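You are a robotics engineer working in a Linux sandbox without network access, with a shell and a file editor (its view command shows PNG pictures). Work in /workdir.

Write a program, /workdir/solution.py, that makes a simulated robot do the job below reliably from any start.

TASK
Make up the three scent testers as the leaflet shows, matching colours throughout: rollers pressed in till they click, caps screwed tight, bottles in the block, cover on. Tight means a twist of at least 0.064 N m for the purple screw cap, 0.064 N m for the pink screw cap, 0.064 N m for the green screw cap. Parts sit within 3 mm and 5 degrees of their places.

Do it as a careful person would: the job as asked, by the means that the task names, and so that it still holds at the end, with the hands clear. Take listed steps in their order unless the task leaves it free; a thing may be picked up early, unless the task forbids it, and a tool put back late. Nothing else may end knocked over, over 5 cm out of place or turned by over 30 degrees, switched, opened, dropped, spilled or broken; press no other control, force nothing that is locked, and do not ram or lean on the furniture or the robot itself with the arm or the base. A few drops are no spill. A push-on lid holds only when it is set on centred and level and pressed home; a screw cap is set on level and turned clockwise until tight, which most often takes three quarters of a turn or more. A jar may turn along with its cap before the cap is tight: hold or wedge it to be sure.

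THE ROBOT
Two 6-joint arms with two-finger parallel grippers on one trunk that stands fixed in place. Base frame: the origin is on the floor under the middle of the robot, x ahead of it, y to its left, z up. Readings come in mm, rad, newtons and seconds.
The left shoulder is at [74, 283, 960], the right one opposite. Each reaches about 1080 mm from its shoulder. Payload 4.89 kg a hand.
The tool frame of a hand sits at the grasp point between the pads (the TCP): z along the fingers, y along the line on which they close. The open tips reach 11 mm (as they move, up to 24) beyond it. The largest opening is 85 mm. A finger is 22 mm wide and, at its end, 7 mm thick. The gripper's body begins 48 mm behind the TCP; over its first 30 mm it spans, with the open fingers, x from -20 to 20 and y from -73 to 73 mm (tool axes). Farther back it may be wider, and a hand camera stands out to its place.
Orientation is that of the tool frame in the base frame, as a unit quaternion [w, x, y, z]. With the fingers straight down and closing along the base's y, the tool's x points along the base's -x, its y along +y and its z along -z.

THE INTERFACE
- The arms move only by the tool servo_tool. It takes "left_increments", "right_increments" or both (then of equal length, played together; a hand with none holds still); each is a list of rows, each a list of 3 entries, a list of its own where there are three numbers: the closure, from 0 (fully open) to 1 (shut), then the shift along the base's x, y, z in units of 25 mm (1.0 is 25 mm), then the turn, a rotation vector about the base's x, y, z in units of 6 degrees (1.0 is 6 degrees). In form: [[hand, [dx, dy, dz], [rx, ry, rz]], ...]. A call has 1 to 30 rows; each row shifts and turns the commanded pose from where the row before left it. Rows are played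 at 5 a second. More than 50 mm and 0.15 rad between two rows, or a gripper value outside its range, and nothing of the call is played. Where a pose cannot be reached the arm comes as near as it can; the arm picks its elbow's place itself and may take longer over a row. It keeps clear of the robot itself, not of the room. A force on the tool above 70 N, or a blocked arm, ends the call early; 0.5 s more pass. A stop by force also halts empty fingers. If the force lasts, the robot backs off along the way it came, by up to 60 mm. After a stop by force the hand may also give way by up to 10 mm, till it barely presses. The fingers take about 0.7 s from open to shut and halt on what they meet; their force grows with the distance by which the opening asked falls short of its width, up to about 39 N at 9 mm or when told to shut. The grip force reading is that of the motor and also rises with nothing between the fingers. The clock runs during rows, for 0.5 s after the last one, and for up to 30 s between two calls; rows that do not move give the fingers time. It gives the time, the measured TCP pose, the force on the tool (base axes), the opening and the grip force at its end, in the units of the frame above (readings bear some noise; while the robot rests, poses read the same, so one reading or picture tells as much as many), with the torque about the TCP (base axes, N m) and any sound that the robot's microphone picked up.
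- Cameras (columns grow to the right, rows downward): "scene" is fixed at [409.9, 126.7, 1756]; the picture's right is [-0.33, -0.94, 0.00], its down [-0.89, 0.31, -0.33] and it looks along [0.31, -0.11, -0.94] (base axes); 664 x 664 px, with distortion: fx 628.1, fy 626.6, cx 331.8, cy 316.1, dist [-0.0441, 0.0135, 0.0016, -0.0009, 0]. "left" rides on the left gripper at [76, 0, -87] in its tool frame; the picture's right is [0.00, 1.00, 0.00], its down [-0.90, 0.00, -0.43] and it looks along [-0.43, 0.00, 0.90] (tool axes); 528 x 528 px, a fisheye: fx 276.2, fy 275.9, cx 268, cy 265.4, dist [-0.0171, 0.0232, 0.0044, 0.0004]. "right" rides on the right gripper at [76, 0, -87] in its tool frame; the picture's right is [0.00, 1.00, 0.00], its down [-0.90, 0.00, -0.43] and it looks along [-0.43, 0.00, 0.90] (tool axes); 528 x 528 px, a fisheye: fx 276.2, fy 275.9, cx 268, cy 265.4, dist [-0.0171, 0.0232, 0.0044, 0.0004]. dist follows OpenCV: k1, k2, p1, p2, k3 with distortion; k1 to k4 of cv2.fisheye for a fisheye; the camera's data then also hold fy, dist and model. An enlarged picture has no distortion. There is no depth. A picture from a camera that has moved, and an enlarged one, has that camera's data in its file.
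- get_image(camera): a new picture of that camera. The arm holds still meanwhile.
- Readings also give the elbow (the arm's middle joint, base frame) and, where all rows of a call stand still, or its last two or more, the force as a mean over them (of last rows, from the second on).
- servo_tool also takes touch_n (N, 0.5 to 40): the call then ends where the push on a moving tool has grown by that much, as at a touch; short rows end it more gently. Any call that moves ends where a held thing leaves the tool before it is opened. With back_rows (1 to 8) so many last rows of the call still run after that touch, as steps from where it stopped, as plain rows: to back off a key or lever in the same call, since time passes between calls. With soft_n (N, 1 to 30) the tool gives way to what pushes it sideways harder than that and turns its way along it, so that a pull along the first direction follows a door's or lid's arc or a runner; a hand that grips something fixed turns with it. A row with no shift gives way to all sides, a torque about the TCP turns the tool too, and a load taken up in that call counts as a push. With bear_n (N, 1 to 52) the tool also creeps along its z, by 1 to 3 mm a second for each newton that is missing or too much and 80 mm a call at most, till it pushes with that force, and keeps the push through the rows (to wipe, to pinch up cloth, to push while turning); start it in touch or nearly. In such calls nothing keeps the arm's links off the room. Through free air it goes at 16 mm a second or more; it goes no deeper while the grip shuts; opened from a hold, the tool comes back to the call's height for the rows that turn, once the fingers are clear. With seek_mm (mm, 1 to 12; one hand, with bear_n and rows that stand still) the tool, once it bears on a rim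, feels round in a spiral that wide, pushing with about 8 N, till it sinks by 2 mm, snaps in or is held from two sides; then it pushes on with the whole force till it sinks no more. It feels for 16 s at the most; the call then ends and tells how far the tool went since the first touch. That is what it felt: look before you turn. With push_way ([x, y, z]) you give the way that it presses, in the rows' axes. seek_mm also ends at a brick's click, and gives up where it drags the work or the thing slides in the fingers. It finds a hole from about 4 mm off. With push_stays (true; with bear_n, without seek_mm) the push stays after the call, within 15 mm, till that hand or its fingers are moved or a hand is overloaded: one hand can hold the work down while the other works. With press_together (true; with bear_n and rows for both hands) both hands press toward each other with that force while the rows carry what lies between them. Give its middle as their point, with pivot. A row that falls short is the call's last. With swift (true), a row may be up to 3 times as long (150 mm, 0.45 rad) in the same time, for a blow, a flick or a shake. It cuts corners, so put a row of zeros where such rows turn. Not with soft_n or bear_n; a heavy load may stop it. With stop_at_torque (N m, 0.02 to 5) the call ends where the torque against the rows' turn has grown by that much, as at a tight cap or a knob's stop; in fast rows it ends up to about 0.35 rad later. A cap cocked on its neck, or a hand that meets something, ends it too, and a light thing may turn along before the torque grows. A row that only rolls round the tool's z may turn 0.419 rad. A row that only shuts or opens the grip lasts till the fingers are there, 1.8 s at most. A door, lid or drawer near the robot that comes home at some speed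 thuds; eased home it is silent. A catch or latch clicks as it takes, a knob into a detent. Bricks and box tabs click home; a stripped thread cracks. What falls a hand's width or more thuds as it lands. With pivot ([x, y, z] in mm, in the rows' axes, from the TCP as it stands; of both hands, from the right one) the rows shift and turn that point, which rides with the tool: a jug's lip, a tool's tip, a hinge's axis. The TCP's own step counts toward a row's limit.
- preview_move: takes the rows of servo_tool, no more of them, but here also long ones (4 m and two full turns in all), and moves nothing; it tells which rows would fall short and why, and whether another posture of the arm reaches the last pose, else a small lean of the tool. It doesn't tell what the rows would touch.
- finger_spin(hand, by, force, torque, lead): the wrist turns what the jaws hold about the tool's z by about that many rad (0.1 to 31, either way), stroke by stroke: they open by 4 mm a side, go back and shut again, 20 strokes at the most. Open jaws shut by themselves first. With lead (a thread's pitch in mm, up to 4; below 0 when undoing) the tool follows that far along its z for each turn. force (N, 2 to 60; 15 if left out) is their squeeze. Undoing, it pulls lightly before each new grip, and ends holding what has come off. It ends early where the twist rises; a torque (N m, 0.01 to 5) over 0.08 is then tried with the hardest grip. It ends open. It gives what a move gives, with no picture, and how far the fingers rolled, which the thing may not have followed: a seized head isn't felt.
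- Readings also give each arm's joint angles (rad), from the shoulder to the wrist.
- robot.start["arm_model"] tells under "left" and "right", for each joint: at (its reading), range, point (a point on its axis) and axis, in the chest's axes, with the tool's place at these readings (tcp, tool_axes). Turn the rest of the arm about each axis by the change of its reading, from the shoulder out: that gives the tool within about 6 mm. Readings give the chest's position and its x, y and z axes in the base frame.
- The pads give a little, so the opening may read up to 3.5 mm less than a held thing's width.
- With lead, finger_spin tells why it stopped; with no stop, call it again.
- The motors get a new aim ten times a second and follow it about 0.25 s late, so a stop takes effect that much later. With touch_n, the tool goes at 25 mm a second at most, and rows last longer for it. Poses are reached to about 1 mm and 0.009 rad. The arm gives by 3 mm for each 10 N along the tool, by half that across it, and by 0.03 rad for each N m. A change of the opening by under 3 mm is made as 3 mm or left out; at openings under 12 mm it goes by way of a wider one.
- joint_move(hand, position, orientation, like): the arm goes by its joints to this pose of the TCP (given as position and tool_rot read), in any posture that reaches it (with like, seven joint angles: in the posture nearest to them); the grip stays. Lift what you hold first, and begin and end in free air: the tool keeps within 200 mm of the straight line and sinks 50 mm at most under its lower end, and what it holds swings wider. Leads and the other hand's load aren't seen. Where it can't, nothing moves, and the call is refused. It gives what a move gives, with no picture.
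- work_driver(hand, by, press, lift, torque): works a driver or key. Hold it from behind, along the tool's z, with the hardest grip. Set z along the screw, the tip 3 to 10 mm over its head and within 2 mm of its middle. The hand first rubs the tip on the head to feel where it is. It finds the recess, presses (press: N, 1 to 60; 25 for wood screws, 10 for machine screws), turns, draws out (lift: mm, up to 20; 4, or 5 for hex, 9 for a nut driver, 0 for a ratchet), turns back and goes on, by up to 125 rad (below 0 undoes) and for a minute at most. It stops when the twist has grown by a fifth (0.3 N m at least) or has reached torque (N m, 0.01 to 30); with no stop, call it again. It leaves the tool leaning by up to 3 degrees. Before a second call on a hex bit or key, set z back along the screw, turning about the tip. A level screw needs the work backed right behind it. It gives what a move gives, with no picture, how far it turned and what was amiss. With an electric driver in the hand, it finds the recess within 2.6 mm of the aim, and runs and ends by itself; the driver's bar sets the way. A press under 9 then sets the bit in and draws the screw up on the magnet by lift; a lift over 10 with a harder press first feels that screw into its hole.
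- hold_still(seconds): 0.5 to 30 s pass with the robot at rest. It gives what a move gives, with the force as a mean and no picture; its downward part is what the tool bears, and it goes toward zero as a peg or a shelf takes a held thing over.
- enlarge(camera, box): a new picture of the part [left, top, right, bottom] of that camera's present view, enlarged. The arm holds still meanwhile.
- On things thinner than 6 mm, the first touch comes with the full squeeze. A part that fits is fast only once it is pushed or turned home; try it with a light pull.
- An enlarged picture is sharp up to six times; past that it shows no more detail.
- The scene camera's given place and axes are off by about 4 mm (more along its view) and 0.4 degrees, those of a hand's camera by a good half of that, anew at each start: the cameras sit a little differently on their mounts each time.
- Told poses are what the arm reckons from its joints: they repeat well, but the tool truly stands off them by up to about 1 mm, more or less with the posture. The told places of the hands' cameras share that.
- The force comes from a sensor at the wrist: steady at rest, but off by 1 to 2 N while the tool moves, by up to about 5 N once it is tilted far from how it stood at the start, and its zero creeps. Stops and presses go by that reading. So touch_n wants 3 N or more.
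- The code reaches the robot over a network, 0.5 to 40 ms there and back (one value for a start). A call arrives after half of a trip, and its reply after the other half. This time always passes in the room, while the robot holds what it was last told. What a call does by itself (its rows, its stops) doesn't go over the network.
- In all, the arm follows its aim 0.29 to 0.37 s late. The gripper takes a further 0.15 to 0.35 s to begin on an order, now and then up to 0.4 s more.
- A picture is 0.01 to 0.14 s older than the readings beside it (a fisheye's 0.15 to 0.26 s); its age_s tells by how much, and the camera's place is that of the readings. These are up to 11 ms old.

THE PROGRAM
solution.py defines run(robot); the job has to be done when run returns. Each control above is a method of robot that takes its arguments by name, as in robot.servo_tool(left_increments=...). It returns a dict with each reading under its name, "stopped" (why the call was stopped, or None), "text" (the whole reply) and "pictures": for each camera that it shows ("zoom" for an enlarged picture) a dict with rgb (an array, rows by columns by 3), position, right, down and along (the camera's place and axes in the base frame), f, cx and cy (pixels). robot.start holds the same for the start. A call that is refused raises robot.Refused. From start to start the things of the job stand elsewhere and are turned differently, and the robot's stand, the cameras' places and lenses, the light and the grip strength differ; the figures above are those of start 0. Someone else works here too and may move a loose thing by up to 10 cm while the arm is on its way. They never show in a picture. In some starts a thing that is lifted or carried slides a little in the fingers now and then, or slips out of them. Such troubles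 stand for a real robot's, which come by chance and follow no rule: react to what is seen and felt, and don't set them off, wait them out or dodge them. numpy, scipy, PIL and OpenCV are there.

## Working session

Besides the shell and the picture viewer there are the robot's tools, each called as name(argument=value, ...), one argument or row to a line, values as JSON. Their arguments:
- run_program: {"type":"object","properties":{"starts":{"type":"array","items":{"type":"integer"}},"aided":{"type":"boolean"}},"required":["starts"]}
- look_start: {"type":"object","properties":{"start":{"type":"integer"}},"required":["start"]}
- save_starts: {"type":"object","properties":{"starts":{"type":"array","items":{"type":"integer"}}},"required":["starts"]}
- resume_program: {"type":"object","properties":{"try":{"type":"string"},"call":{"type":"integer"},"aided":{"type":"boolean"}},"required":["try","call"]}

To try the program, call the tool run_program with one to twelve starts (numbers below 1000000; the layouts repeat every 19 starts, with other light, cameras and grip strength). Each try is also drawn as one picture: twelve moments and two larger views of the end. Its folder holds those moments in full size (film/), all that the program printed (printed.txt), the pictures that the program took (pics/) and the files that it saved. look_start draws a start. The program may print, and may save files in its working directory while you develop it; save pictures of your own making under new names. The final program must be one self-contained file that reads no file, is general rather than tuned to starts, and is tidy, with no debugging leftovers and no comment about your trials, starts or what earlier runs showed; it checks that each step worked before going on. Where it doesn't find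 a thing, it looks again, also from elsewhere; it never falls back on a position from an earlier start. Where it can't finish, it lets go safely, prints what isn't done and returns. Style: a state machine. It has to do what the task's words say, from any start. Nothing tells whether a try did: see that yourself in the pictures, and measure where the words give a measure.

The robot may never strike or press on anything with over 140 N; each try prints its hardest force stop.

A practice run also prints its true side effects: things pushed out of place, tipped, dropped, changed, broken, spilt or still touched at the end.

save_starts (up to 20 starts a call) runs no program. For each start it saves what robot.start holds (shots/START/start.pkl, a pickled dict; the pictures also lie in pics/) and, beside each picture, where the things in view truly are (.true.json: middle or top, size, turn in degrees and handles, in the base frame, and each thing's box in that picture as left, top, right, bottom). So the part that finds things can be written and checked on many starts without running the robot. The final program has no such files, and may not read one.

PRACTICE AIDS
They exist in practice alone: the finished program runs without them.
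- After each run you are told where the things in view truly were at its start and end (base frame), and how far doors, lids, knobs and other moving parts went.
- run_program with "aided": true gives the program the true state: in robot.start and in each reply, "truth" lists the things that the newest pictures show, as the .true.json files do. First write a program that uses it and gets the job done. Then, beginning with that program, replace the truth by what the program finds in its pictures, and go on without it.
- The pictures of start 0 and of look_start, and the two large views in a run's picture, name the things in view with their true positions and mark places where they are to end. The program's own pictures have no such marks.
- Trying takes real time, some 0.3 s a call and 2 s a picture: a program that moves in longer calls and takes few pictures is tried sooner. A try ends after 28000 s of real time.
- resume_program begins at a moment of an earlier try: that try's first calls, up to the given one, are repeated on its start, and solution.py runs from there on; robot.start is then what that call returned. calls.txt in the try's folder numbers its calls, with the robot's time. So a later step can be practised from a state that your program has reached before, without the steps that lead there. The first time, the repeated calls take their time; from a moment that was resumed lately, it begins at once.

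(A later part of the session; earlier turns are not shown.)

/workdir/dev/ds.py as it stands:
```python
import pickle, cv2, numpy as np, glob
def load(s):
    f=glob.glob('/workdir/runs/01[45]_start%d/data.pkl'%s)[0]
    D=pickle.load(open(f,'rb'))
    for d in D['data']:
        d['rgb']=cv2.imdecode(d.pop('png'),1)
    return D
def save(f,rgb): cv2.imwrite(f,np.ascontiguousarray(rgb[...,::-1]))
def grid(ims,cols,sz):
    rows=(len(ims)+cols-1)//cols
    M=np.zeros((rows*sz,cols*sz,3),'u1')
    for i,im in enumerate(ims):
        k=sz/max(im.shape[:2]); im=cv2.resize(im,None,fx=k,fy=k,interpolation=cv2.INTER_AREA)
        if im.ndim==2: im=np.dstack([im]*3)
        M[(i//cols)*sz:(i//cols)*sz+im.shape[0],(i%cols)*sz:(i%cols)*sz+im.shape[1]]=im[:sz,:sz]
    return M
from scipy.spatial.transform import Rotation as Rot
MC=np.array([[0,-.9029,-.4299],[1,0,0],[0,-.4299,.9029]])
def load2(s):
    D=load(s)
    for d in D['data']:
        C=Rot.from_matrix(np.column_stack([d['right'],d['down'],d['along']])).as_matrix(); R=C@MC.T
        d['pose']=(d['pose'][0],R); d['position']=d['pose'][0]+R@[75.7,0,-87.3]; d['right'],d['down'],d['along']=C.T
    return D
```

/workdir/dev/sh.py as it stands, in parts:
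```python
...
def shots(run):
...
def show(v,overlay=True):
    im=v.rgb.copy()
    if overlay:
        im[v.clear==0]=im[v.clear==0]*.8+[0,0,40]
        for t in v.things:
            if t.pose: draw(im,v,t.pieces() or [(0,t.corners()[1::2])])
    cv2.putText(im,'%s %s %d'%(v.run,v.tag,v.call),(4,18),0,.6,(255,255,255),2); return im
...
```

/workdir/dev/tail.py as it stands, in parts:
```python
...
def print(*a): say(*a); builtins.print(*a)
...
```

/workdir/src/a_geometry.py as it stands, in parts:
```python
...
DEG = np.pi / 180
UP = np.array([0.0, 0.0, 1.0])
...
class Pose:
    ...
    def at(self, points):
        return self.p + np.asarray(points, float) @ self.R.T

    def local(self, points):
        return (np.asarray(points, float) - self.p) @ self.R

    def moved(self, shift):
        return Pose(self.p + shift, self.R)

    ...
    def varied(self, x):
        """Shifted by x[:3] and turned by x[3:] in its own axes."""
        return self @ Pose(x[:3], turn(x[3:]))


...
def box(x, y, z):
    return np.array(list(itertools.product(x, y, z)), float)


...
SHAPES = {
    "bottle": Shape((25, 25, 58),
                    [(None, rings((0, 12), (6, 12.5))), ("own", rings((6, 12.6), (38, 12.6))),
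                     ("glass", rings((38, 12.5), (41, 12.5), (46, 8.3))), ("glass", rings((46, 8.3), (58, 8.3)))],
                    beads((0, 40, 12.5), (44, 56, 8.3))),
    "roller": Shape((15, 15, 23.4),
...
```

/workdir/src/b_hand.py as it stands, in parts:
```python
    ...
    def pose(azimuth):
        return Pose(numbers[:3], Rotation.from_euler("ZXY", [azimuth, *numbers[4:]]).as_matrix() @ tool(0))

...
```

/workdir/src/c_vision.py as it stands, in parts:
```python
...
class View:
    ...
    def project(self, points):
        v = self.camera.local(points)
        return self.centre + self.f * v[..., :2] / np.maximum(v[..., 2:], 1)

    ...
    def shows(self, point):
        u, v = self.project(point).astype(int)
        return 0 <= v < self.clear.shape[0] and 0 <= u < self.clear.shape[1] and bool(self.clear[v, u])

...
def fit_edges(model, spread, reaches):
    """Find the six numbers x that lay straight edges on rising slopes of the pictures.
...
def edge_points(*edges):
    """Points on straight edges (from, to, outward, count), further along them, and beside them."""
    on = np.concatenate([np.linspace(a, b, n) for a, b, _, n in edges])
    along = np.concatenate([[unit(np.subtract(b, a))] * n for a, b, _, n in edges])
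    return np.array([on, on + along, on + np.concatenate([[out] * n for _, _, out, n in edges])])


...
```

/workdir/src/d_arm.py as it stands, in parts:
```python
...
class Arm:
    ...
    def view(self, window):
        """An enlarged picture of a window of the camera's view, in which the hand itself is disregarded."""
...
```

```bash
cd /workdir; cat dev/tail.py; cat dev/sh.py; cat dev/ed.py; cat dev/p1.py; ls runs; ls dev
```

```text
# ================================================================ development aids
import pickle, time, builtins
np.set_printoptions(precision=1, suppress=True, linewidth=220)
NAMES={'bottle':'%s tester bottle','cap':'%s screw cap','roller':'%s roller','block':'tester block','cover':'clear cover','rack':'roller rack'}
trace_block.share=0,0
class Dev:
    truth={}; fresh=set(); clock=0; calls=0; job=None; shots=[]; tag=''
def tname(t): return NAMES[t.kind]%t.colour if t.colour else NAMES[t.kind]
LOG=[]
def say(*a): LOG.append(' '.join(map(str,('%4.0f #%d'%(Dev.clock,Dev.calls),*a))))
def print(*a): say(*a); builtins.print(*a)
class Spy:
    def __init__(s,r): s.r=r; s.start=r.start; s.Refused=r.Refused; s.note(r.start)
    def note(s,r):
        Dev.clock=r.get('clock',Dev.clock)
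        if r.get('pictures') and r.get('truth') is not None:
            Dev.fresh={t['name'] for t in r['truth']}
            for t in r['truth']:
                old=Dev.truth.get(t['name']); Dev.truth[t['name']]=t
                th=Dev.job and next((x for x in Dev.job.world.things if tname(x)==t['name']),None)
                if old and th and th.base is None and np.linalg.norm(np.subtract(old['centre'],t['centre']))>8 and (th.pose is None or np.linalg.norm(th.middle-t['centre'])>8):
                    say('   ** truth moved',t['name'],old['centre'],'->',t['centre'],t['yaw'],t['tilt'])
        return r
    def servo_tool(s,**k):
        r=s.note(s.r.servo_tool(**k)); Dev.calls+=1
        ex=[l for l in r['text'].split('\n') if l and not l.startswith(('clock','left_','right_','chest','left joints','right joints'))]
        h='left' if 'left_increments' in k else 'right'
        if ex : say('   !!',['touch' if 'as was asked' in e else e[:200] for e in ex],r[h+'_position'],r[h+'_force'])
        return r
    def enlarge(s,**k):
        Dev.calls+=1; return s.note(s.r.enlarge(**k))
def err(t):
    T=Dev.truth.get(tname(t))
    if not T or tname(t) not in Dev.fresh or t.pose is None: return ''
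    if t.lying: y=wrap(bearing(t.pose.R[:,2])+np.pi*(t.kind=='cap')-T['yaw']*DEG)/DEG
    elif t.colour: y=0
    else: y=(wrap(bearing(t.pose.R[:,0])-T['yaw']*DEG)/DEG+90)%180-90
    return 'err %s %.0f tilt %s'%(t.middle-T['centre'],y,T['tilt'])
def keep(tag,view,things,arm):
    Dev.shots.append(dict(tag=tag,call=Dev.calls,png=cv2.imencode('.jpg',view.rgb,[1,97])[1],f=view.f,centre=view.centre,camera=(view.camera.p,view.camera.R),clear=np.packbits(view.clear),
        hand=(arm.pose.p,arm.pose.R,arm.width),things=[(t.kind,t.colour,t.pose and (t.pose.p,t.pose.R),isinstance(t.base,Thing) and str(t.base)) for t in things],truth={n:Dev.truth[n] for n in Dev.fresh}))
_view=Arm.view
def view(arm,w):
    Dev.view=_view(arm,w); Dev.arm=arm; return Dev.view
Arm.view=view
def wrapm(name,after=None,before=None):
    f=getattr(Job,name,None)
    if not f: return
    def g(job,*a,**k):
        if before: before(job,*a)
        r=None
        try:
            r=f(job,*a,**k); return r
        finally:
            if after: after(job,r,*a)
    setattr(Job,name,g)
def a_block(job,r,arm,goal):
    b=job.world.block; keep('block',Dev.view,b.group(),arm)
    say('  block',b.pose.p[:2],'%.1f'%(bearing(b.pose.R[:,0])/DEG),'z %.1f'%(b.pose.p[2]-750),err(b)[:-7],'%.2f %d'%trace_block.share[:2])
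def a_loose(job,r,arm,t):
    keep('loose',Dev.view,t.group(),arm); say('  hover',t,err(t),{k[:2]:round(float(v),2) for k,v in Dev.view.agreement([t]).items()},end_contrast(Dev.view,t) if t.kind=='cap' else '')
def a_search(job,r):
    say('searched; missing',[str(t) for t in job.missing])
    for t in job.world.things:
        T=Dev.truth.get(tname(t))
        if T and t.pose and t.base is None:
            Dev.fresh.add(tname(t)); e=err(t)
            if np.linalg.norm((t.middle-T['centre'])[:2])>3 or abs(float(e.split()[-3]))>12: say('      ',t,e)
def a_lower(job,r,arm,goal,depth):
    say('  lowered',arm.pose.p-goal.p,'F',arm.force)
def b_lower(job,arm,goal,depth):
    held(arm,'held')
def held(arm,tag):
    t=arm.load; v=arm.look(t.middle,50 if t.colour else 110); keep(tag,v,t.group(),arm)
    T=Dev.truth.get(tname(t)); say('  '+tag,err(t),'tool',T and arm.pose.R.T@(T['centre']-t.middle),'w',arm.width,'F',arm.force)
wrapm('deliver',before=lambda job:held(job.holder,'lifted'))
wrapm('sight_block',a_block); wrapm('sight_loose',a_loose); wrapm('search',a_search); wrapm('lower',a_lower,b_lower)
wrapm('scan',lambda job,r,arm:None)
wrapm('survey',lambda job,r:say('survey',job.world.edge,job.world.leaflet and job.world.leaflet.p))
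wrapm('calibrate',lambda job,r:say('calibrated',[(a.mount.p-CAMERA.p,turn_between(CAMERA.R,a.mount.R)/DEG) for a in job.arms]))
wrapm('fetch',before=lambda job:say('FETCH',job.plan.thing,job.plan.arm.name,job.plan.lean,'%.0f'%job.plan.score,'' if job.plan.seat.base else 'to rest %s'%job.plan.seat.offset.p))
wrapm('grasp',lambda job,r,arm,goal,*a:say('  grasp',arm.width,arm.pose.p-goal.p))
wrapm('press',lambda job,r,t:say('PRESSED',t))
wrapm('screw',lambda job,r,t:say('SCREWED',t,t.offset.p))
wrapm('tighten',lambda job,r:say('TIGHTENED'))
_play=Arm.play
def play(arm,steps,**k):
    r=_play(arm,steps,**k)
    if 'bear_n' in k: say('   bore',k['bear_n'],'z %.1f'%arm.pose.p[2],arm.force,arm.twist)
    Dev.tw.append(arm.twist); return r
Dev.tw=[]; Arm.play=play
wrapm('twist',lambda job,r,*a:say('  twist',r,Dev.tw),lambda job,*a:Dev.tw.clear())
_init=Job.__init__
def init(job,robot): _init(job,robot); Dev.job=job
Job.__init__=init
_run=run; SETBACKS=7
def run(robot):
    t0=time.process_time()
    try: _run(Spy(robot))
    finally:
        say('cpu %.0f'%(time.process_time()-t0),Dev.job.setbacks); pickle.dump(Dev.shots,open('shots.pkl','wb')); open('log.txt','w').write('\n'.join(LOG)+'\n')
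import sys,pickle,glob; sys.path.insert(0,'/workdir/dev')
from ds import save,grid
exec(''.join(open('/workdir/src/'+f).read() for f in('a_geometry.py','b_hand.py','c_vision.py','d_arm.py','e_planning.py')))
np.set_printoptions(precision=1,suppress=True,linewidth=200)
NAMES={'bottle':'%s tester bottle','cap':'%s screw cap','roller':'%s roller','block':'tester block','cover':'clear cover','rack':'roller rack'}
def tname(t): return NAMES[t.kind]%t.colour if t.colour else NAMES[t.kind]
def shots(run):
    out=[]
    for d in pickle.load(open(glob.glob('/workdir/runs/%s*/shots.pkl'%run)[0],'rb')):
        v=View(dict(rgb=cv2.imdecode(d['png'],1),f=d['f'],cx=d['centre'][0],cy=d['centre'][1]),Pose(*d['camera']))
        v.clear=np.unpackbits(d['clear'])[:v.clear.size].reshape(v.clear.shape); T={}
        for k,c,p,b in d['things']:
            t=Thing(k,c); T[str(t)]=t; t.put(p and Pose(*p),T.get(b))
        v.things=list(T.values()); v.tag=d['tag']; v.call=d['call']; v.truth=d['truth']; v.hand=Pose(*d['hand'][:2]); v.width=d['hand'][2]; v.run=run; out.append(v)
    return out
def draw(im,v,pieces,col=(0,255,255)):
    for look,P in pieces: cv2.polylines(im,[cv2.convexHull(np.int32(v.project(P)*16))],True,col,1,cv2.LINE_AA,4)
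def show(v,overlay=True):
    im=v.rgb.copy()
    if overlay:
        im[v.clear==0]=im[v.clear==0]*.8+[0,0,40]
        for t in v.things:
            if t.pose: draw(im,v,t.pieces() or [(0,t.corners()[1::2])])
    cv2.putText(im,'%s %s %d'%(v.run,v.tag,v.call),(4,18),0,.6,(255,255,255),2); return im
if __name__=='__main__':
    S=[v for v in shots(sys.argv[1]) if v.call in eval(sys.argv[2])]
    save('/tmp/a.png',grid([show(v,len(sys.argv)<6) for v in S],int(sys.argv[3]),int(sys.argv[4])))
A,B,C,D,E,F=['/workdir/src/'+f for f in('a_geometry.py','b_hand.py','c_vision.py','d_arm.py','e_planning.py','f_job.py')]; T='/workdir/dev/tail.py'
def sub(f,a,b):
    s=open(f).read(); assert s.count(a)==1,(f,a,s.count(a)); open(f,'w').write(s.replace(a,b))
def between(f,a,b,new):
    s=open(f).read(); assert s.count(a)==1,(f,a,s.count(a)); i=s.index(a); j=s.index(b,i+1); open(f,'w').write(s[:i]+new+s[j:])
import sys,time,pickle; sys.path.insert(0,'/workdir/dev')
exec(''.join(open('/workdir/src/'+f).read() for f in('a_geometry.py','b_hand.py','c_vision.py','d_arm.py','e_planning.py')))
np.set_printoptions(precision=1,suppress=True,linewidth=200)
NAMES={'bottle':'%s tester bottle','cap':'%s screw cap','roller':'%s roller','block':'tester block','cover':'clear cover','rack':'roller rack'}
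import os
if not os.path.exists('/workdir/dev/truth.pkl'):
    from ds import load
    pickle.dump([load(s)['truth'] for s in range(19)],open('/workdir/dev/truth.pkl','wb'))
TRUTH=pickle.load(open('/workdir/dev/truth.pkl','rb'))
def true_pose(th,t):
    if th.kind in('roller','cap'): return lying_pose(th.kind,t['centre'],t['yaw']*DEG+np.pi*(th.kind=='cap'))
    return upright(t['centre'],t['yaw']*DEG)
def make(s):
    T=TRUTH[s]; w=World()
    for th in w.things: th.put(true_pose(th,T[NAMES[th.kind]%th.colour if th.colour else NAMES[th.kind]]))
    L=upright(T['leaflet']['centre'],(T['leaflet']['yaw']+90)*DEG); w.set_limits(T['roller rack']['centre'][0]-(230 if s<2 else 207),L.moved(-89*L.R[:,0]))
    class R: start={h+k:v for h,sg in SIDES.items() for k,v in(('_position',[480,450*sg,1050]),('_tool_rot',[0,0,1,0]),('_grip_width',85),('_force',[0,0,0]),('_ft_torque',[0,0,0]))}
    return w,[Arm(R,h) for h in SIDES]
def run(s):
    w,arms=make(s%19)
    if s>=19:
        rng=np.random.default_rng(s)
        for th in [w.block]*(s%2)+list(rng.choice(w.things[3:]+[w.cover],3)):
            for k in range(50):
                P=Pose(th.pose.p+rng.uniform(40,100)*heading(rng.uniform(0,7)),turn(UP*rng.uniform(-1,1)*(1 if th is w.block else 3))@th.pose.R)
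                if w.is_free(th,P,12) and min(np.hypot(P.p[0]-60,abs(P.p[1])-420),999)<950: th.put(P); break
    pass; log=[]; t0=time.time()
    def do(p):
        a=p.arm; a.width=p.thing.grip.opening; th=p.thing; g=grip_pose(th.kind,th.grip,p.lean)
        try:
            th.put(spun(th.pose,p.spin)); pick=th.pose@g; n=len(w.route(a,pick.backed(HOVER))); a.pose=pick; th.put(th.pose,a); a.width=th.grip.width; a.pose=pick.moved(UP*25)
            sc,spin=w.best_placing(a,th,p.lean,p.seat); goal=spun(seat_pose(p.seat),spin)@g
            m=len(w.route(a,goal.moved(UP*(p.seat.depth+12)))); a.pose=goal; th.put(seat_pose(p.seat),p.seat.base); a.width+=8; a.pose=goal.moved(UP*max(p.seat.depth+12,32))
            k=len(w.route(a,a.home))
        except Trouble as e: print('   ',s,th,e,'held' if a.load else ''); th.put(seat_pose(p.seat),p.seat.base); n=m=0; sc=0
        a.pose=a.home
        log.append('%s%s%s:%s%d(%.0f,%.0f;%d,%d)'%('' if p.seat.base else 'RELAY-',(th.colour or '')[:2],th.kind[0].upper() if th.colour else th.kind,a.name[0],p.lean,p.score,sc,n,m))
    order,worst=w.rehearse(arms); log.append('worst %.0f'%worst)
    if worst<4:
        P=w.shift_plans(arms,w.block,lambda:w.rehearse(arms,5)[1]>=5); b=w.block.pose
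        if P: do(max(P,key=lambda p:p.score)); log.append('%.0f'%(wrap(bearing(w.block.pose.R[:,0])-bearing(b.R[:,0]))/DEG)+str(w.block.pose.p-b.p)); order,worst=w.rehearse(arms); log.append('worst %.0f'%worst)
        else: log.append('NOSHIFT')
    for th in order:
        if th.kind in('roller','cap') and w.boxed_in(arms,th):
            P=w.relay_plans(arms,th); log.append('BOXED '+str(th))
            if P: do(max(P,key=lambda p:p.score))
    for th in order:
        if th is w.cover:
            for b in w.bottles.values():
                a=max(arms,key=lambda a:len(w.stroke(a,b,CAP_REST))); st=w.station(a,arms[1-arms.index(a)],b)
                log.append('%s%d'%(a.name[0],len(w.stroke(a,b,CAP_REST)))+(str((st[1][0].p-b.pose.p*[1,1,0]).astype(int))+'%d'%(bearing(st[0].R[:,2])/DEG) if st else 'NOSTATION'))
        for _ in range(4):
            if th.base: break
            P=w.direct_plans(arms,th) or w.relay_plans(arms,th) or w.room_plans(arms,th)
            if not P:
                log.append('STUCK '+str(th)); th.put(seat_pose(w.seat(th)),w.seat(th).base); continue
            do(max(P,key=lambda p:p.score))
    print(s,'%.0fs'%(time.time()-t0),' '.join(log),flush=True)
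if __name__=='__main__':
    for s in eval(sys.argv[1]): run(s)
002_start0
003_start0
004_start0
005_start0
006_start0
007_start0
008_start0
009_start0
010_start0
011_start0
012_start0
013_start0
014_start0
014_start1
014_start2
014_start3
014_start4
014_start5
014_start6
014_start7
014_start8
014_start9
015_start10
015_start11
015_start12
015_start13
015_start14
015_start15
015_start16
015_start17
015_start18
016_start0
017_start0
017_start1
017_start11
018_start0
019_start1
019_start2
019_start3
019_start4
019_start5
019_start6
020_start2
021_start10
021_start11
021_start12
021_start13
021_start2
021_start7
021_start8
021_start9
b1.py
b2.py
c1.py
cal.pkl
cal.py
cal2.pkl
cal2.py
col.pkl
col.py
col2.py
col3.py
ds.py
e1.py
e10.py
e11.py
e12.py
e2.py
e3.py
e4.py
e5.py
e6.py
e7.py
e8.py
e9.py
ed.py
h1.py
haze.py
lib0.py
meas.py
p1.py
p2.py
p3.py
sh.py
t1.py
t2.py
t3.py
t4.py
t5.py
t6.py
t7.py
tail.py
truth.pkl
w1.py
```

```bash
cd /workdir; cat > dev/cv1.py <<'EOF'
import sys; sys.path.insert(0,'/workdir/dev')
from sh import *
S=[v for r in ('018_start0','019_start2') for v in shots(r) if v.things and v.things[0].kind=='cover']
ims=[]
for v in S:
    t=v.things[0]; T=v.truth.get('clear cover')
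    print(v.run,v.call,v.tag,t.middle,T and T['centre'],T and T['yaw'],T and T['tilt'],T and T['size'],v.width)
    ims.append(show(v))
save('/tmp/a.png',grid(ims,3,500))
EOF
OMP_NUM_THREADS=1 python3 dev/cv1.py
```

```text
018_start0 453 loose [800.9 405.8 789. ] [801.0, 406.0, 789.0] 117.0 0 [144.0, 54.0, 78.0] 74.2
018_start0 463 held [767.3  46.4 887.5] [768.0, 46.0, 888.0] -120.0 1 [144.0, 54.0, 78.0] 54.0
019_start2 570 loose [834.7 222.8 789. ] [835.0, 223.0, 789.0] -94.0 0 [144.0, 54.0, 78.0] 74.8
019_start2 577 lifted [834.3 222.7 821.3] [834.0, 223.0, 821.0] -94.0 0 [144.0, 54.0, 78.0] 54.0
019_start2 581 held [705.3 -79.4 887.4] [705.0, -79.0, 885.0] -74.0 0 [144.0, 54.0, 78.0] 54.0
```

View /tmp/a.png

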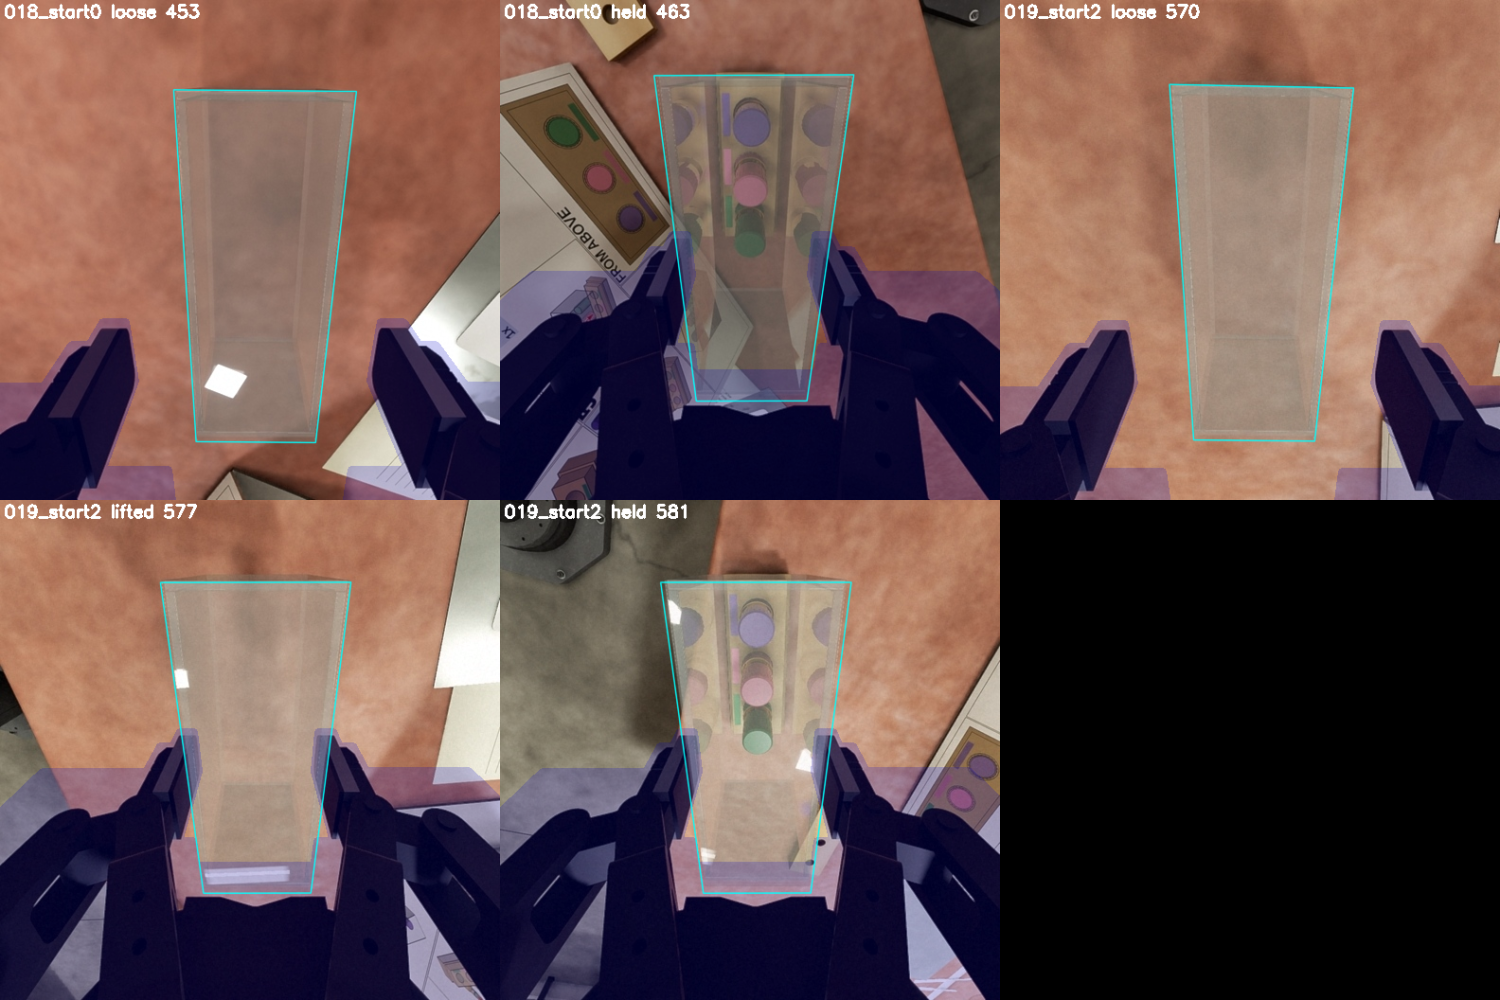

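```bash
cd /workdir; cat > dev/cv2.py <<'EOF'
import sys; sys.path.insert(0,'/workdir/dev')
from sh import *
np.set_printoptions(precision=2,suppress=True,linewidth=220)
S=[v for r in ('018_start0','019_start2') for v in shots(r) if v.things and v.things[0].kind=='cover']
ims=[]
for v in S:
    t=v.things[0]; P=t.pose
    if v.call==581: P=P.moved(-2.4*UP)
    end=np.sign(P.local(v.camera.p)[0])
    print(v.call,'cam',P.local(v.camera.p))
    d=np.arange(-3,3.01,.25)
    for s in(-1,1):
        pts=np.array([[[end*x,s*(27+k),78] for k in d] for x in np.linspace(25,68,30)])
        prof=cv2.remap(v.warmth,np.float32(v.project(P.at(pts))),None,cv2.INTER_LINEAR).mean(0)
        print(' side',s,np.round((prof-prof[0])*100).astype(int))
    pts=np.array([[[end*(72+k),y,78] for k in d] for y in np.linspace(-22,22,30)])
    prof=cv2.remap(v.warmth,np.float32(v.project(P.at(pts))),None,cv2.INTER_LINEAR).mean(0)
    print(' end    ',np.round((prof-prof[0])*100).astype(int))
    u=v.project(P.at([end*72,27,78])).astype(int); im=v.rgb.copy(); 
    a=cv2.resize(im[u[1]-30:u[1]+50,u[0]-40:u[0]+40],None,fx=6,fy=6,interpolation=cv2.INTER_CUBIC)
    q=(v.project(t.pose.moved(-2.4*UP*(v.call==581)).at(box((-72,72),(-27,27),(78,))))-(u-[40,30])+.5)*6-.5
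    cv2.polylines(a,[cv2.convexHull(np.int32(q))],True,(0,255,255),1); ims.append(a)
print(d)
save('/tmp/a.png',grid(ims,3,480))
EOF
OMP_NUM_THREADS=1 python3 dev/cv2.py
```

```text
Traceback (most recent call last):
  File "/workdir/dev/cv2.py", line 2, in <module>
    from sh import *
  File "/workdir/dev/sh.py", line 2, in <module>
    from ds import save,grid
  File "/workdir/dev/ds.py", line 1, in <module>
    import pickle, cv2, numpy as np, glob
  File "/workdir/dev/cv2.py", line 3, in <module>
    np.set_printoptions(precision=2,suppress=True,linewidth=220)
    ^^
NameError: name 'np' is not defined
```

View /tmp/a.png

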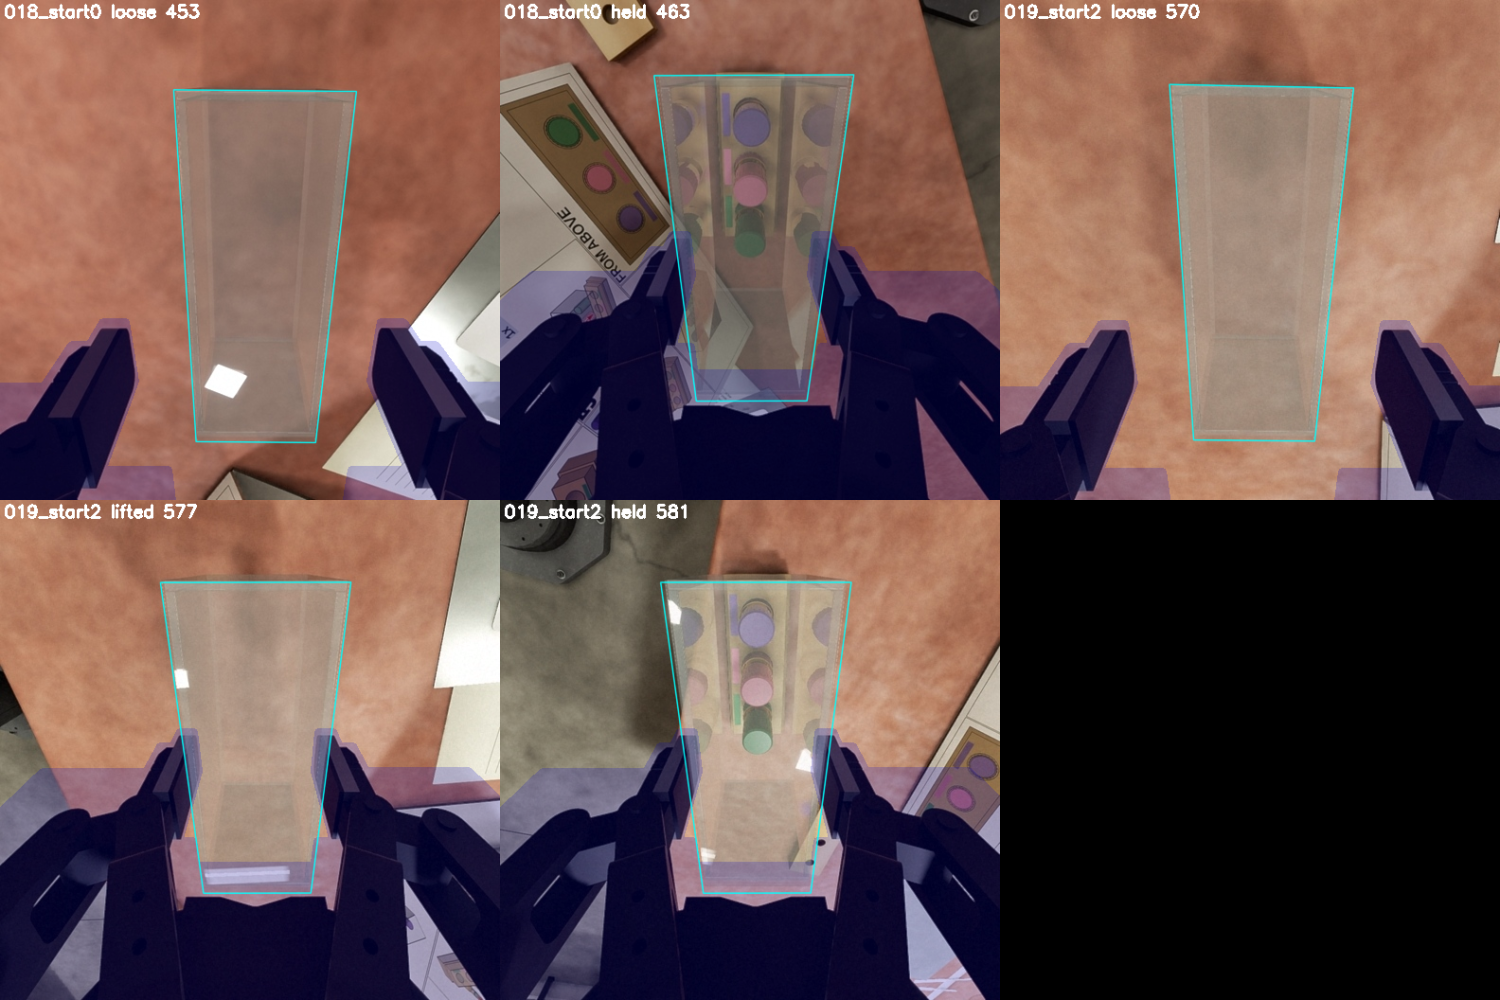

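```bash
cd /workdir; mv dev/cv2.py dev/k2.py; rm -rf dev/__pycache__/cv2*; OMP_NUM_THREADS=1 python3 dev/k2.py
```

```text
453 cam [ 73.75   5.32 208.51]
 side -1 [ 0 -3 -4 -5 -5 -3  0  6 16 29 45 60 74 84 90 93 95 96 96 96 96 96 96 96 97]
 side 1 [ 0 -5 -8 -9 -9 -7 -5 -1  6 17 31 47 59 66 71 74 75 76 76 76 76 76 76 75 75]
 end     [  0  -8 -17 -24 -28 -29 -29 -29 -30 -29 -24  -7  20  44  58  66  73  78  80  81  81  81  82  82  82]
463 cam [ 72.63   2.08 163.16]
 side -1 [  0  -1  -2  -2  -1   3  11  22  36  50  64  78  90  98 103 106 108 109 109 110 110 110 111 111 111]
 side 1 [  0  -2  -3  -5  -4  -2   3  14  29  45  61  76  89  98 101 102 102 100  99  99  98  98  98  98  98]
 end     [  0  -6 -14 -21 -26 -28 -29 -30 -31 -31 -24  -1  30  52  67  78  82  82  81  81  80  79  78  79  79]
570 cam [ 75.2    2.13 210.09]
 side -1 [ 0 -3 -5 -6 -6 -6 -4  1 10 24 40 58 73 83 89 92 93 94 94 94 94 94 94 94 94]
 side 1 [  0  -5  -8 -10 -10  -9  -7  -2   7  22  41  62  80  93 100 104 106 106 107 107 107 107 107 107 107]
 end     [  0  -8 -17 -26 -32 -35 -37 -37 -36 -33 -25  -9  16  40  56  65  73  81  89  94  96  97  97  97  97]
577 cam [ 75.74  -0.59 165.14]
 side -1 [ 0 -1 -2 -2 -2  0  4 13 24 37 48 60 70 76 80 82 83 83 83 83 83 83 83 83 84]
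 side 1 [  0  -1  -2  -2  -1   2   7  15  27  43  62  80  96 106 112 115 117 117 117 117 116 116 116 117 117]
 end     [  0  -2  -6 -13 -21 -28 -32 -35 -36 -36 -34 -30 -19   0  22  41  51  56  60  65  70  75  79  81  82]
581 cam [ 75.78  -0.48 167.51]
 side -1 [ 0 -1 -1  0  2  6 14 24 37 50 62 72 79 84 87 89 89 89 89 88 88 88 88 88 88]
 side 1 [  0  -2  -3  -5  -6  -7  -5   1  10  22  39  61  81  93  99 100 101 101 100 100 100 100 100 100 100]
 end     [  0  -1  -6 -14 -23 -31 -37 -40 -42 -43 -44 -42 -37 -23   1  27  42  48  52  56  64  76  83  82  80]
[-3.   -2.75 -2.5  -2.25 -2.   -1.75 -1.5  -1.25 -1.   -0.75 -0.5  -0.25  0.    0.25  0.5   0.75  1.    1.25  1.5   1.75  2.    2.25  2.5   2.75  3.  ]
```

```bash
cd /workdir; cat > dev/k3.py <<'EOF'
import sys; sys.path.insert(0,'/workdir/dev')
from sh import *
np.set_printoptions(precision=2,suppress=True,linewidth=220)
S=[v for r in sys.argv[1:] for v in shots(r) if v.things and v.things[0].kind=='cover']
def tc(view, pose, spread, ix, iy):
    x, y, z = np.array(SHAPES["cover"].size) / (2, 2, 1)-[ix,iy,0]
    end = np.sign(pose.local(view.camera.p)[0])
    outline = edge_points(*[((-x + 3, s * y, z), (x - 3, s * y, z), (0, s, 0), 40) for s in (-1, 1)],
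                          ((end * x, -y + 3, z), (end * x, y - 3, z), (end, 0, 0), 30))
    outline = outline[:, [view.shows(point) for point in pose.at(outline[0])]]
    scale = view.f / np.linalg.norm(pose.at([0, 0, z]) - view.camera.p)
    change, share = fit_edges(lambda v: [(view.warmth, *view.project(pose.varied(v).at(outline)))],
                              np.maximum(spread, 1e-5), [max(mm * scale, 4) for mm in (7, 3, 1.2)])
    return change, share,outline.shape[1]
for v in S:
    if v.tag=='loose': continue
    t=v.things[0]; P=t.pose
    for ix,iy in((0,0),(0,.5),(0.3,.7)):
      for sp in ([1,0,3,0,.02,0],[1,1,3,0,.02,0.01],[1,1,3,0,0,0.01]):
        c,sh,n=tc(v,P,np.array(sp),ix,iy); print(v.call,ix,iy,sp,c[:3],c[3:]/DEG,'%.2f'%sh,n)
EOF
OMP_NUM_THREADS=1 python3 dev/k3.py 018_start0 019_start2
```

```text
463 0 0 [1, 0, 3, 0, 0.02, 0] [ 0.43 -0.   -2.57] [ 0.   -0.38 -0.  ] 0.96 71
463 0 0 [1, 1, 3, 0, 0.02, 0.01] [ 0.03  0.12 -2.35] [-0.   -0.08 -0.15] 0.96 71
463 0 0 [1, 1, 3, 0, 0, 0.01] [-0.08  0.13 -2.28] [-0.   -0.   -0.16] 0.96 71
463 0 0.5 [1, 0, 3, 0, 0.02, 0] [ 0.57  0.   -1.13] [-0.   -0.47 -0.  ] 1.00 71
463 0 0.5 [1, 1, 3, 0, 0.02, 0.01] [ 0.25  0.09 -0.93] [-0.   -0.24 -0.09] 0.99 71
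463 0 0.5 [1, 1, 3, 0, 0, 0.01] [-0.07  0.12 -0.77] [-0.   -0.   -0.13] 0.99 71
463 0.3 0.7 [1, 0, 3, 0, 0.02, 0] [ 0.86  0.   -0.5 ] [-0.   -0.46 -0.  ] 1.00 71
463 0.3 0.7 [1, 1, 3, 0, 0.02, 0.01] [ 0.53  0.1  -0.29] [-0.   -0.22 -0.09] 0.99 71
463 0.3 0.7 [1, 1, 3, 0, 0, 0.01] [ 0.23  0.13 -0.14] [-0.   -0.   -0.13] 0.99 71
577 0 0 [1, 0, 3, 0, 0.02, 0] [ 0.9   0.   -2.45] [-0.   -0.44  0.  ] 1.00 65
577 0 0 [1, 1, 3, 0, 0.02, 0.01] [ 0.94  0.09 -2.46] [-0.   -0.47 -0.03] 1.00 65
577 0 0 [1, 1, 3, 0, 0, 0.01] [ 0.28  0.08 -2.17] [-0.   -0.   -0.02] 1.00 65
577 0 0.5 [1, 0, 3, 0, 0.02, 0] [ 1.02  0.   -0.87] [-0.   -0.49  0.  ] 1.00 68
577 0 0.5 [1, 1, 3, 0, 0.02, 0.01] [ 1.06  0.05 -0.88] [-0.   -0.51  0.  ] 1.00 68
577 0 0.5 [1, 1, 3, 0, 0, 0.01] [ 0.35  0.03 -0.59] [-0.   -0.    0.03] 1.00 68
577 0.3 0.7 [1, 0, 3, 0, 0.02, 0] [ 1.36  0.   -0.22] [-0.  -0.5  0. ] 1.00 71
577 0.3 0.7 [1, 1, 3, 0, 0.02, 0.01] [ 1.41  0.04 -0.24] [-0.   -0.53  0.  ] 1.00 71
577 0.3 0.7 [1, 1, 3, 0, 0, 0.01] [0.67 0.   0.04] [-0.   -0.    0.05] 1.00 71
581 0 0 [1, 0, 3, 0, 0.02, 0] [ 1.38  0.   -5.25] [-0.   -0.69  0.  ] 1.00 66
581 0 0 [1, 1, 3, 0, 0.02, 0.01] [ 1.45  0.26 -5.26] [-0.   -0.74  0.01] 1.00 66
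581 0 0 [1, 1, 3, 0, 0, 0.01] [ 0.42  0.27 -4.78] [-0.   -0.   -0.01] 1.00 66
581 0 0.5 [1, 0, 3, 0, 0.02, 0] [ 1.57  0.   -3.65] [-0.   -0.78  0.  ] 1.00 68
581 0 0.5 [1, 1, 3, 0, 0.02, 0.01] [ 1.73  0.22 -3.71] [-0.   -0.9   0.03] 1.00 68
581 0 0.5 [1, 1, 3, 0, 0, 0.01] [ 0.48  0.2  -3.16] [-0.   -0.    0.06] 1.00 68
581 0.3 0.7 [1, 0, 3, 0, 0.02, 0] [ 1.84  0.   -2.91] [-0.   -0.74  0.  ] 1.00 71
581 0.3 0.7 [1, 1, 3, 0, 0.02, 0.01] [ 2.11  0.21 -3.05] [-0.   -0.94  0.03] 1.00 71
581 0.3 0.7 [1, 1, 3, 0, 0, 0.01] [ 0.8   0.15 -2.52] [-0.   -0.    0.11] 1.00 71
```

```bash
cd /workdir; grep -n -E "FETCH|lifted|held|Trouble|truth moved" runs/019_start2/log.txt | cut -c1-170 | head -70
```

```text
4:  56 #43 FETCH purple bottle right 0 26 
7:  77 #54   lifted err [1.8 0.2 0.3] 0 tilt 1 tool [1.9 0.1 0.3] w 16.4
9:  83 #58   held err [ 1.4 -0.2  0.2] 0 tilt 1 tool [1.3 0.6 0.2] w 16.4
12:  92 #64 FETCH pink bottle right 0 26 
15: 104 #74   lifted err [ 0.9 -0.5  0.4] 0 tilt 1 tool [0.8 0.7 0.4] w 16.0
17: 108 #78   held err [ 0.5 -0.8 -0.3] 0 tilt 1 tool [ 0.7  0.5 -0.3] w 16.0
20: 117 #84 FETCH green bottle left 0 26 
23: 135 #95   lifted err [ 1.  -0.2  0. ] 0 tilt 0 tool [ 1. -0. -0.] w 16.4
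25: 140 #99   held err [ 1.6 -0.7 -0.2] 0 tilt 0 tool [ 1.8 -0.2 -0.2] w 16.4
28: 148 #104 FETCH pink roller right -94 46 to rest [763.  -11.7 758. ]
31: 167 #115   lifted err [ 0.2 -0.2 -0. ] 6 tilt 95 tool [ 0.3  0.1 -0. ] w 14.8
32: 172 #117   held err [-0.1  0.6  0.1] 2 tilt 94 tool [ 0.6 -0.1  0.1] w 14.8
35: 178 #122 FETCH pink roller left 78 25 
38: 196 #133   lifted err [ 0.1 -0.4  0.5] 75 tilt 94 tool [ 0.5 -0.1  0.3] w 14.4
41: 205 #137   held err [-0.4 -0.3  0.6] 0 tilt 1 tool [-0.5  0.1  0.6] w 14.4
45: 213 #141 Trouble: the pink roller did not come to stand at its place
46: 221 #143    !! ['heard: thud', 'stopped in row 26 (left hand): the held thing left the tool; the commanded pose is now the measured one'] [796.9, 107.5, 1008.7] [-0.1
48: 221 #143 Trouble: the pink roller slipped out of the fingers
49: 223 #145    ** truth moved pink roller [690.0, -94.0, 847.0] -> [803.0, 112.0, 762.0] 30.0 0
52: 245 #167 FETCH pink roller left 0 26 
55: 259 #177   lifted err [-0.1 -0.3 -0.8] 0 tilt 0 tool [-0.3  0.1 -0.8] w 14.8
57: 266 #181   held err [ 0.3  0.5 -0.3] 0 tilt 1 tool [ 0.  -0.6 -0.3] w 14.8
65: 292 #197 FETCH purple roller right 78 26 
68: 304 #207   lifted err [ 0.6 -0.2  0.2] 19 tilt 94 tool [ 0.6  0.3 -0. ] w 14.8
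70: 313 #211   held err [-0.  -0.3 -0.9] 0 tilt 1 tool [ 0.8 -0.1 -0.4] w 14.8
78: 338 #227 FETCH green roller right 78 23 
81: 353 #237   lifted err [-0.5 -0.4 -0.1] -31 tilt 94 tool [ 0.3 -0.5 -0.2] w 14.4
83: 366 #242   held err [ 0.8 -0.9  0. ] 0 tilt 1 tool [ 0.2 -0.2  1.2] w 13.6
105: 425 #284 FETCH pink cap right 72 23 
108: 438 #294   lifted err [-0.5  0.2  0.4] 115 tilt 90 tool [ 0.5 -0.4  0.3] w 22.8
110: 446 #298   held err [ 0.  -1.5 -0.2] 0 tilt 1 tool [-0.2 -0.4 -1.5] w 22.0
123: 515 #332 FETCH pink bottle left 0 26 
129: 563 #361   lifted err [-0.3 -0.  -1.3] 0 tilt 1 tool [-0.2  0.3 -1.3] w 22.8
131: 573 #366   held err [ 0.2 -0.7 -0.7] 0 tilt 1 tool [ 0.5  0.6 -0.7] w 22.8
134: 581 #371 FETCH purple cap right 72 26 
136: 590 #375 FETCH purple cap right 72 24 
139: 605 #385   lifted err [ 0.3 -0.6 -0. ] 1 tilt 90 tool [-0.1 -0.7  0. ] w 22.8
141: 620 #390   held err [ 0.4 -0.6 -0.3] 0 tilt 0 tool [ 0.1  0.3 -0.8] w 22.8
150: 678 #416 FETCH purple bottle left 0 26 
156: 729 #447   lifted err [-2.2  3.9 -2.9] 0 tilt 1 tool [-4.5 -0.4 -2.9] w 22.4
158: 739 #452   held err [-2.4  2.8 -2.3] 0 tilt 2 tool [-3.6 -0.7 -2.4] w 22.4
171: 772 #477 FETCH green cap right 72 25 
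174: 790 #488   lifted err [ 0.  -0.8 -0.5] 91 tilt 90 tool [ 0.6 -0.1 -0.7] w 22.8
176: 798 #492   held err [-0.6  0.6 -0.7] 0 tilt 0 tool [ 0.4  0.2 -1. ] w 22.8
185: 855 #518 FETCH green bottle left 0 26 
191: 907 #551   lifted err [ 0.8  0.  -0.8] 0 tilt 1 tool [ 0.2 -0.8 -0.8] w 22.4
193: 918 #556   held err [-0.4 -0.2 -0.6] 0 tilt 1 tool [-0.2  0.4 -0.6] w 22.4
199: 934 #567 FETCH cover left 0 25 
202: 947 #577   lifted err [ 0.3 -0.3  0.3] 0 tilt 0 tool [ 0.3 -0.3  0.3] w 54.0
204: 954 #581   held err [ 0.3 -0.4  2.4] -0 tilt 0 tool [ 0.4 -0.2  2.4] w 54.0
222:1001 #614 Trouble: the cover did not come to stand at its place
223:1008 #617    ** truth moved tester block [706.0, -80.0, 765.0] -> [809.0, 130.0, 929.0] 0.0 1
224:1011 #619    ** truth moved tester block [809.0, 130.0, 929.0] -> [809.0, 389.0, 929.0] 0.0 0
225:1014 #621    ** truth moved tester block [809.0, 389.0, 929.0] -> [717.0, 79.0, 929.0] 0.0 1
226:1017 #623    ** truth moved tester block [717.0, 79.0, 929.0] -> [717.0, 299.0, 929.0] 0.0 0
227:1020 #625    ** truth moved tester block [717.0, 299.0, 929.0] -> [810.0, 30.0, 929.0] 0.0 0
228:1023 #628    ** truth moved tester block [810.0, 30.0, 929.0] -> [809.0, 249.0, 929.0] 0.0 1
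229:1026 #630    ** truth moved tester block [809.0, 249.0, 929.0] -> [808.0, 479.0, 929.0] 0.0 0
230:1029 #632    ** truth moved tester block [808.0, 479.0, 929.0] -> [656.0, 189.0, 930.0] 0.0 0
231:1032 #634    ** truth moved tester block [656.0, 189.0, 930.0] -> [658.0, 449.0, 926.0] 0.0 1
234:1032 #634 Trouble: not found: block
235:1035 #636    ** truth moved tester block [658.0, 449.0, 926.0] -> [794.0, 129.0, 926.0] 0.0 1
236:1038 #639    ** truth moved tester block [794.0, 129.0, 926.0] -> [793.0, 389.0, 926.0] 0.0 1
237:1042 #641    ** truth moved tester block [793.0, 389.0, 926.0] -> [703.0, 79.0, 926.0] 0.0 1
238:1044 #643    ** truth moved tester block [703.0, 79.0, 926.0] -> [701.0, 299.0, 926.0] 0.0 0
239:1047 #645    ** truth moved tester block [701.0, 299.0, 926.0] -> [794.0, 29.0, 926.0] 0.0 1
240:1050 #648    ** truth moved tester block [794.0, 29.0, 926.0] -> [794.0, 249.0, 926.0] 0.0 1
241:1053 #650    ** truth moved tester block [794.0, 249.0, 926.0] -> [794.0, 479.0, 919.0] 0.0 1
242:1056 #651    !! ['heard: thud', 'stopped in row 12 (left hand): the held thing left the tool; the commanded pose is now the measured one'] [643.1, 189.0, 1020.4] [-0.
245:1056 #651 Trouble: the left arm did not get through: stopped in row 12 (left hand): the held thing left the tool; the commanded pose is now the measured one
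```

```bash
cd /workdir; sed -n 199,245p runs/019_start2/log.txt | cut -c1-230 | grep -v "truth moved"; grep -n -A16 "FETCH cover" runs/018_start0/log.txt runs/018_start0/printed.txt | cut -c1-220; sed -n 570,625p runs/019_start2/calls.txt | cut -c1-200 | head -20
```

```text
 934 #567 FETCH cover left 0 25 
 938 #570   hover cover err [-0.3 -0.2 -0. ] 0 tilt 0 {} 
 946 #575   grasp 54.0 [-0.6 -0.2  0.3]
 947 #577   lifted err [ 0.3 -0.3  0.3] 0 tilt 0 tool [ 0.3 -0.3  0.3] w 54.0
 952 #579   block [705.8 -79.8] -74.1 z -1.8 err [-0.2  0.2 -1.8] -0 0.99 214
 954 #581   held err [ 0.3 -0.4  2.4] -0 tilt 0 tool [ 0.4 -0.2  2.4] w 54.0
 961 #584    !! ['touch'] [706.5, -80.2, 858.0] [-0.4, -0.5, 0.6]
 964 #586    !! ['touch'] [706.5, -80.2, 857.9] [-0.1, 0.4, 1.4]
 967 #588    !! ['touch'] [704.9, -79.6, 857.5] [0.4, -0.9, 0.6]
 969 #590    !! ['touch'] [706.2, -79.3, 857.5] [-0.7, -0.1, 0.7]
 972 #592    !! ['touch'] [705.1, -80.9, 857.4] [-0.8, -0.4, 0.3]
 974 #594    !! ['touch'] [705.4, -79.0, 857.0] [-0.7, -0.6, -0.4]
 977 #596    !! ['touch'] [706.5, -81.1, 856.6] [-0.7, -0.2, 1.0]
 980 #598    !! ['touch'] [708.4, -79.6, 856.6] [-0.9, 0.1, 0.4]
 982 #600    !! ['touch'] [708.2, -78.5, 856.3] [0.0, -1.0, 0.4]
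 985 #602    !! ['touch'] [705.8, -78.3, 856.3] [-0.7, 0.1, 0.9]
 988 #604    !! ['touch'] [705.0, -77.1, 856.4] [0.0, -0.1, -0.1]
 990 #606    !! ['touch'] [703.6, -79.2, 855.9] [-0.7, -0.2, 0.9]
 993 #608    !! ['touch'] [702.9, -80.8, 855.7] [-0.3, -0.2, 0.7]
 995 #610    !! ['touch'] [704.9, -82.0, 855.8] [-0.4, -0.2, 0.6]
 998 #612    !! ['touch'] [706.1, -82.8, 855.9] [-0.3, -0.1, 0.4]
1001 #614    !! ['touch'] [708.5, -81.8, 855.6] [-1.6, 0.3, 0.9]
1001 #614   lowered [ 2.7 -1.8 12.8] F [-1.6  0.3  0.9]
1001 #614 Trouble: the cover did not come to stand at its place
1032 #634 searched; missing ['block']
1032 #634        block err [ 266.6 -585.7 -161. ] -88 tilt 1
1032 #634 Trouble: not found: block
1056 #651    !! ['heard: thud', 'stopped in row 12 (left hand): the held thing left the tool; the commanded pose is now the measured one'] [643.1, 189.0, 1020.4] [-0.6, 0.4, 0.6]
1056 #651 searched; missing ['block']
1056 #651        block err [ 130.  -614.6 -154. ] 89 tilt 1
1056 #651 Trouble: the left arm did not get through: stopped in row 12 (left hand): the held thing left the tool; the commanded pose is now the measured one
runs/018_start0/printed.txt:136: 786 #450 FETCH cover left 0 25 
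runs/018_start0/printed.txt-137- 792 #453   hover cover err [-0.1 -0.2 -0. ] -0 tilt 0 {} 
runs/018_start0/printed.txt-138- 799 #458   grasp 54.0 [-0.1 -0.9  0.1]
runs/018_start0/printed.txt-139- 806 #461   block [766.8  46.2] 59.8 z -1.0 err [-0.2  0.2 -1. ] -0 0.94 213
runs/018_start0/printed.txt-140- 808 #463   held err [-0.7  0.4 -0.5] -0 tilt 1 
runs/018_start0/printed.txt-141- 815 #466    !! ['touch'] [766.6, 46.3, 857.0] [-0.4, 0.4, -0.7]
runs/018_start0/printed.txt-142- 818 #468    !! ['touch'] [768.8, 46.9, 858.4] [0.8, 0.5, 0.2]
runs/018_start0/printed.txt-143- 820 #470    !! ['touch'] [765.5, 47.0, 858.0] [0.0, -0.2, 1.5]
runs/018_start0/printed.txt-144- 823 #472    !! ['touch'] [767.8, 47.1, 853.4] [0.5, -0.7, -1.0]
runs/018_start0/printed.txt-145- 825 #473   lowered [1.1 0.8 1.8] F [-0.4  0.4  9.5]
runs/018_start0/printed.txt-146- 834 #478   block [761.   50.1] 59.4 z -0.6 err [-6.   4.1 -0.6] -1 0.90 161
runs/018_start0/printed.txt-147- 838 #481    !! ['touch'] [761.3, 49.6, 868.6] [-0.6, 0.2, 1.3]
runs/018_start0/printed.txt-148- 840 #482    bore 48 z 867.1 [-7.7  1.7 47.3] -0.01
runs/018_start0/printed.txt-149- 841 #483 PRESSED cover
runs/018_start0/printed.txt-150-Trouble: the left arm did not get through: it fell short
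runs/018_start0/printed.txt-151- 856 #492 searched; missing []
runs/018_start0/printed.txt-152-       block err [-6.3  5.   0.8] -0 tilt 0
570 938.4 s enlarge
571 939.6 s servo_tool
572 941.5 s servo_tool
573 942.5 s servo_tool
574 943.6 s servo_tool
575 945.6 s servo_tool
576 946.9 s servo_tool
577 946.9 s enlarge
578 951.7 s servo_tool
579 951.7 s enlarge
580 953.6 s servo_tool
581 953.6 s enlarge
582 954.9 s servo_tool
583 955.9 s servo_tool
584 961.4 s servo_tool
585 962.4 s servo_tool
586 963.9 s servo_tool
587 965.0 s servo_tool
588 966.6 s servo_tool
589 967.6 s servo_toolgrep: runs/018_start0/log.txt: No such file or directory
```

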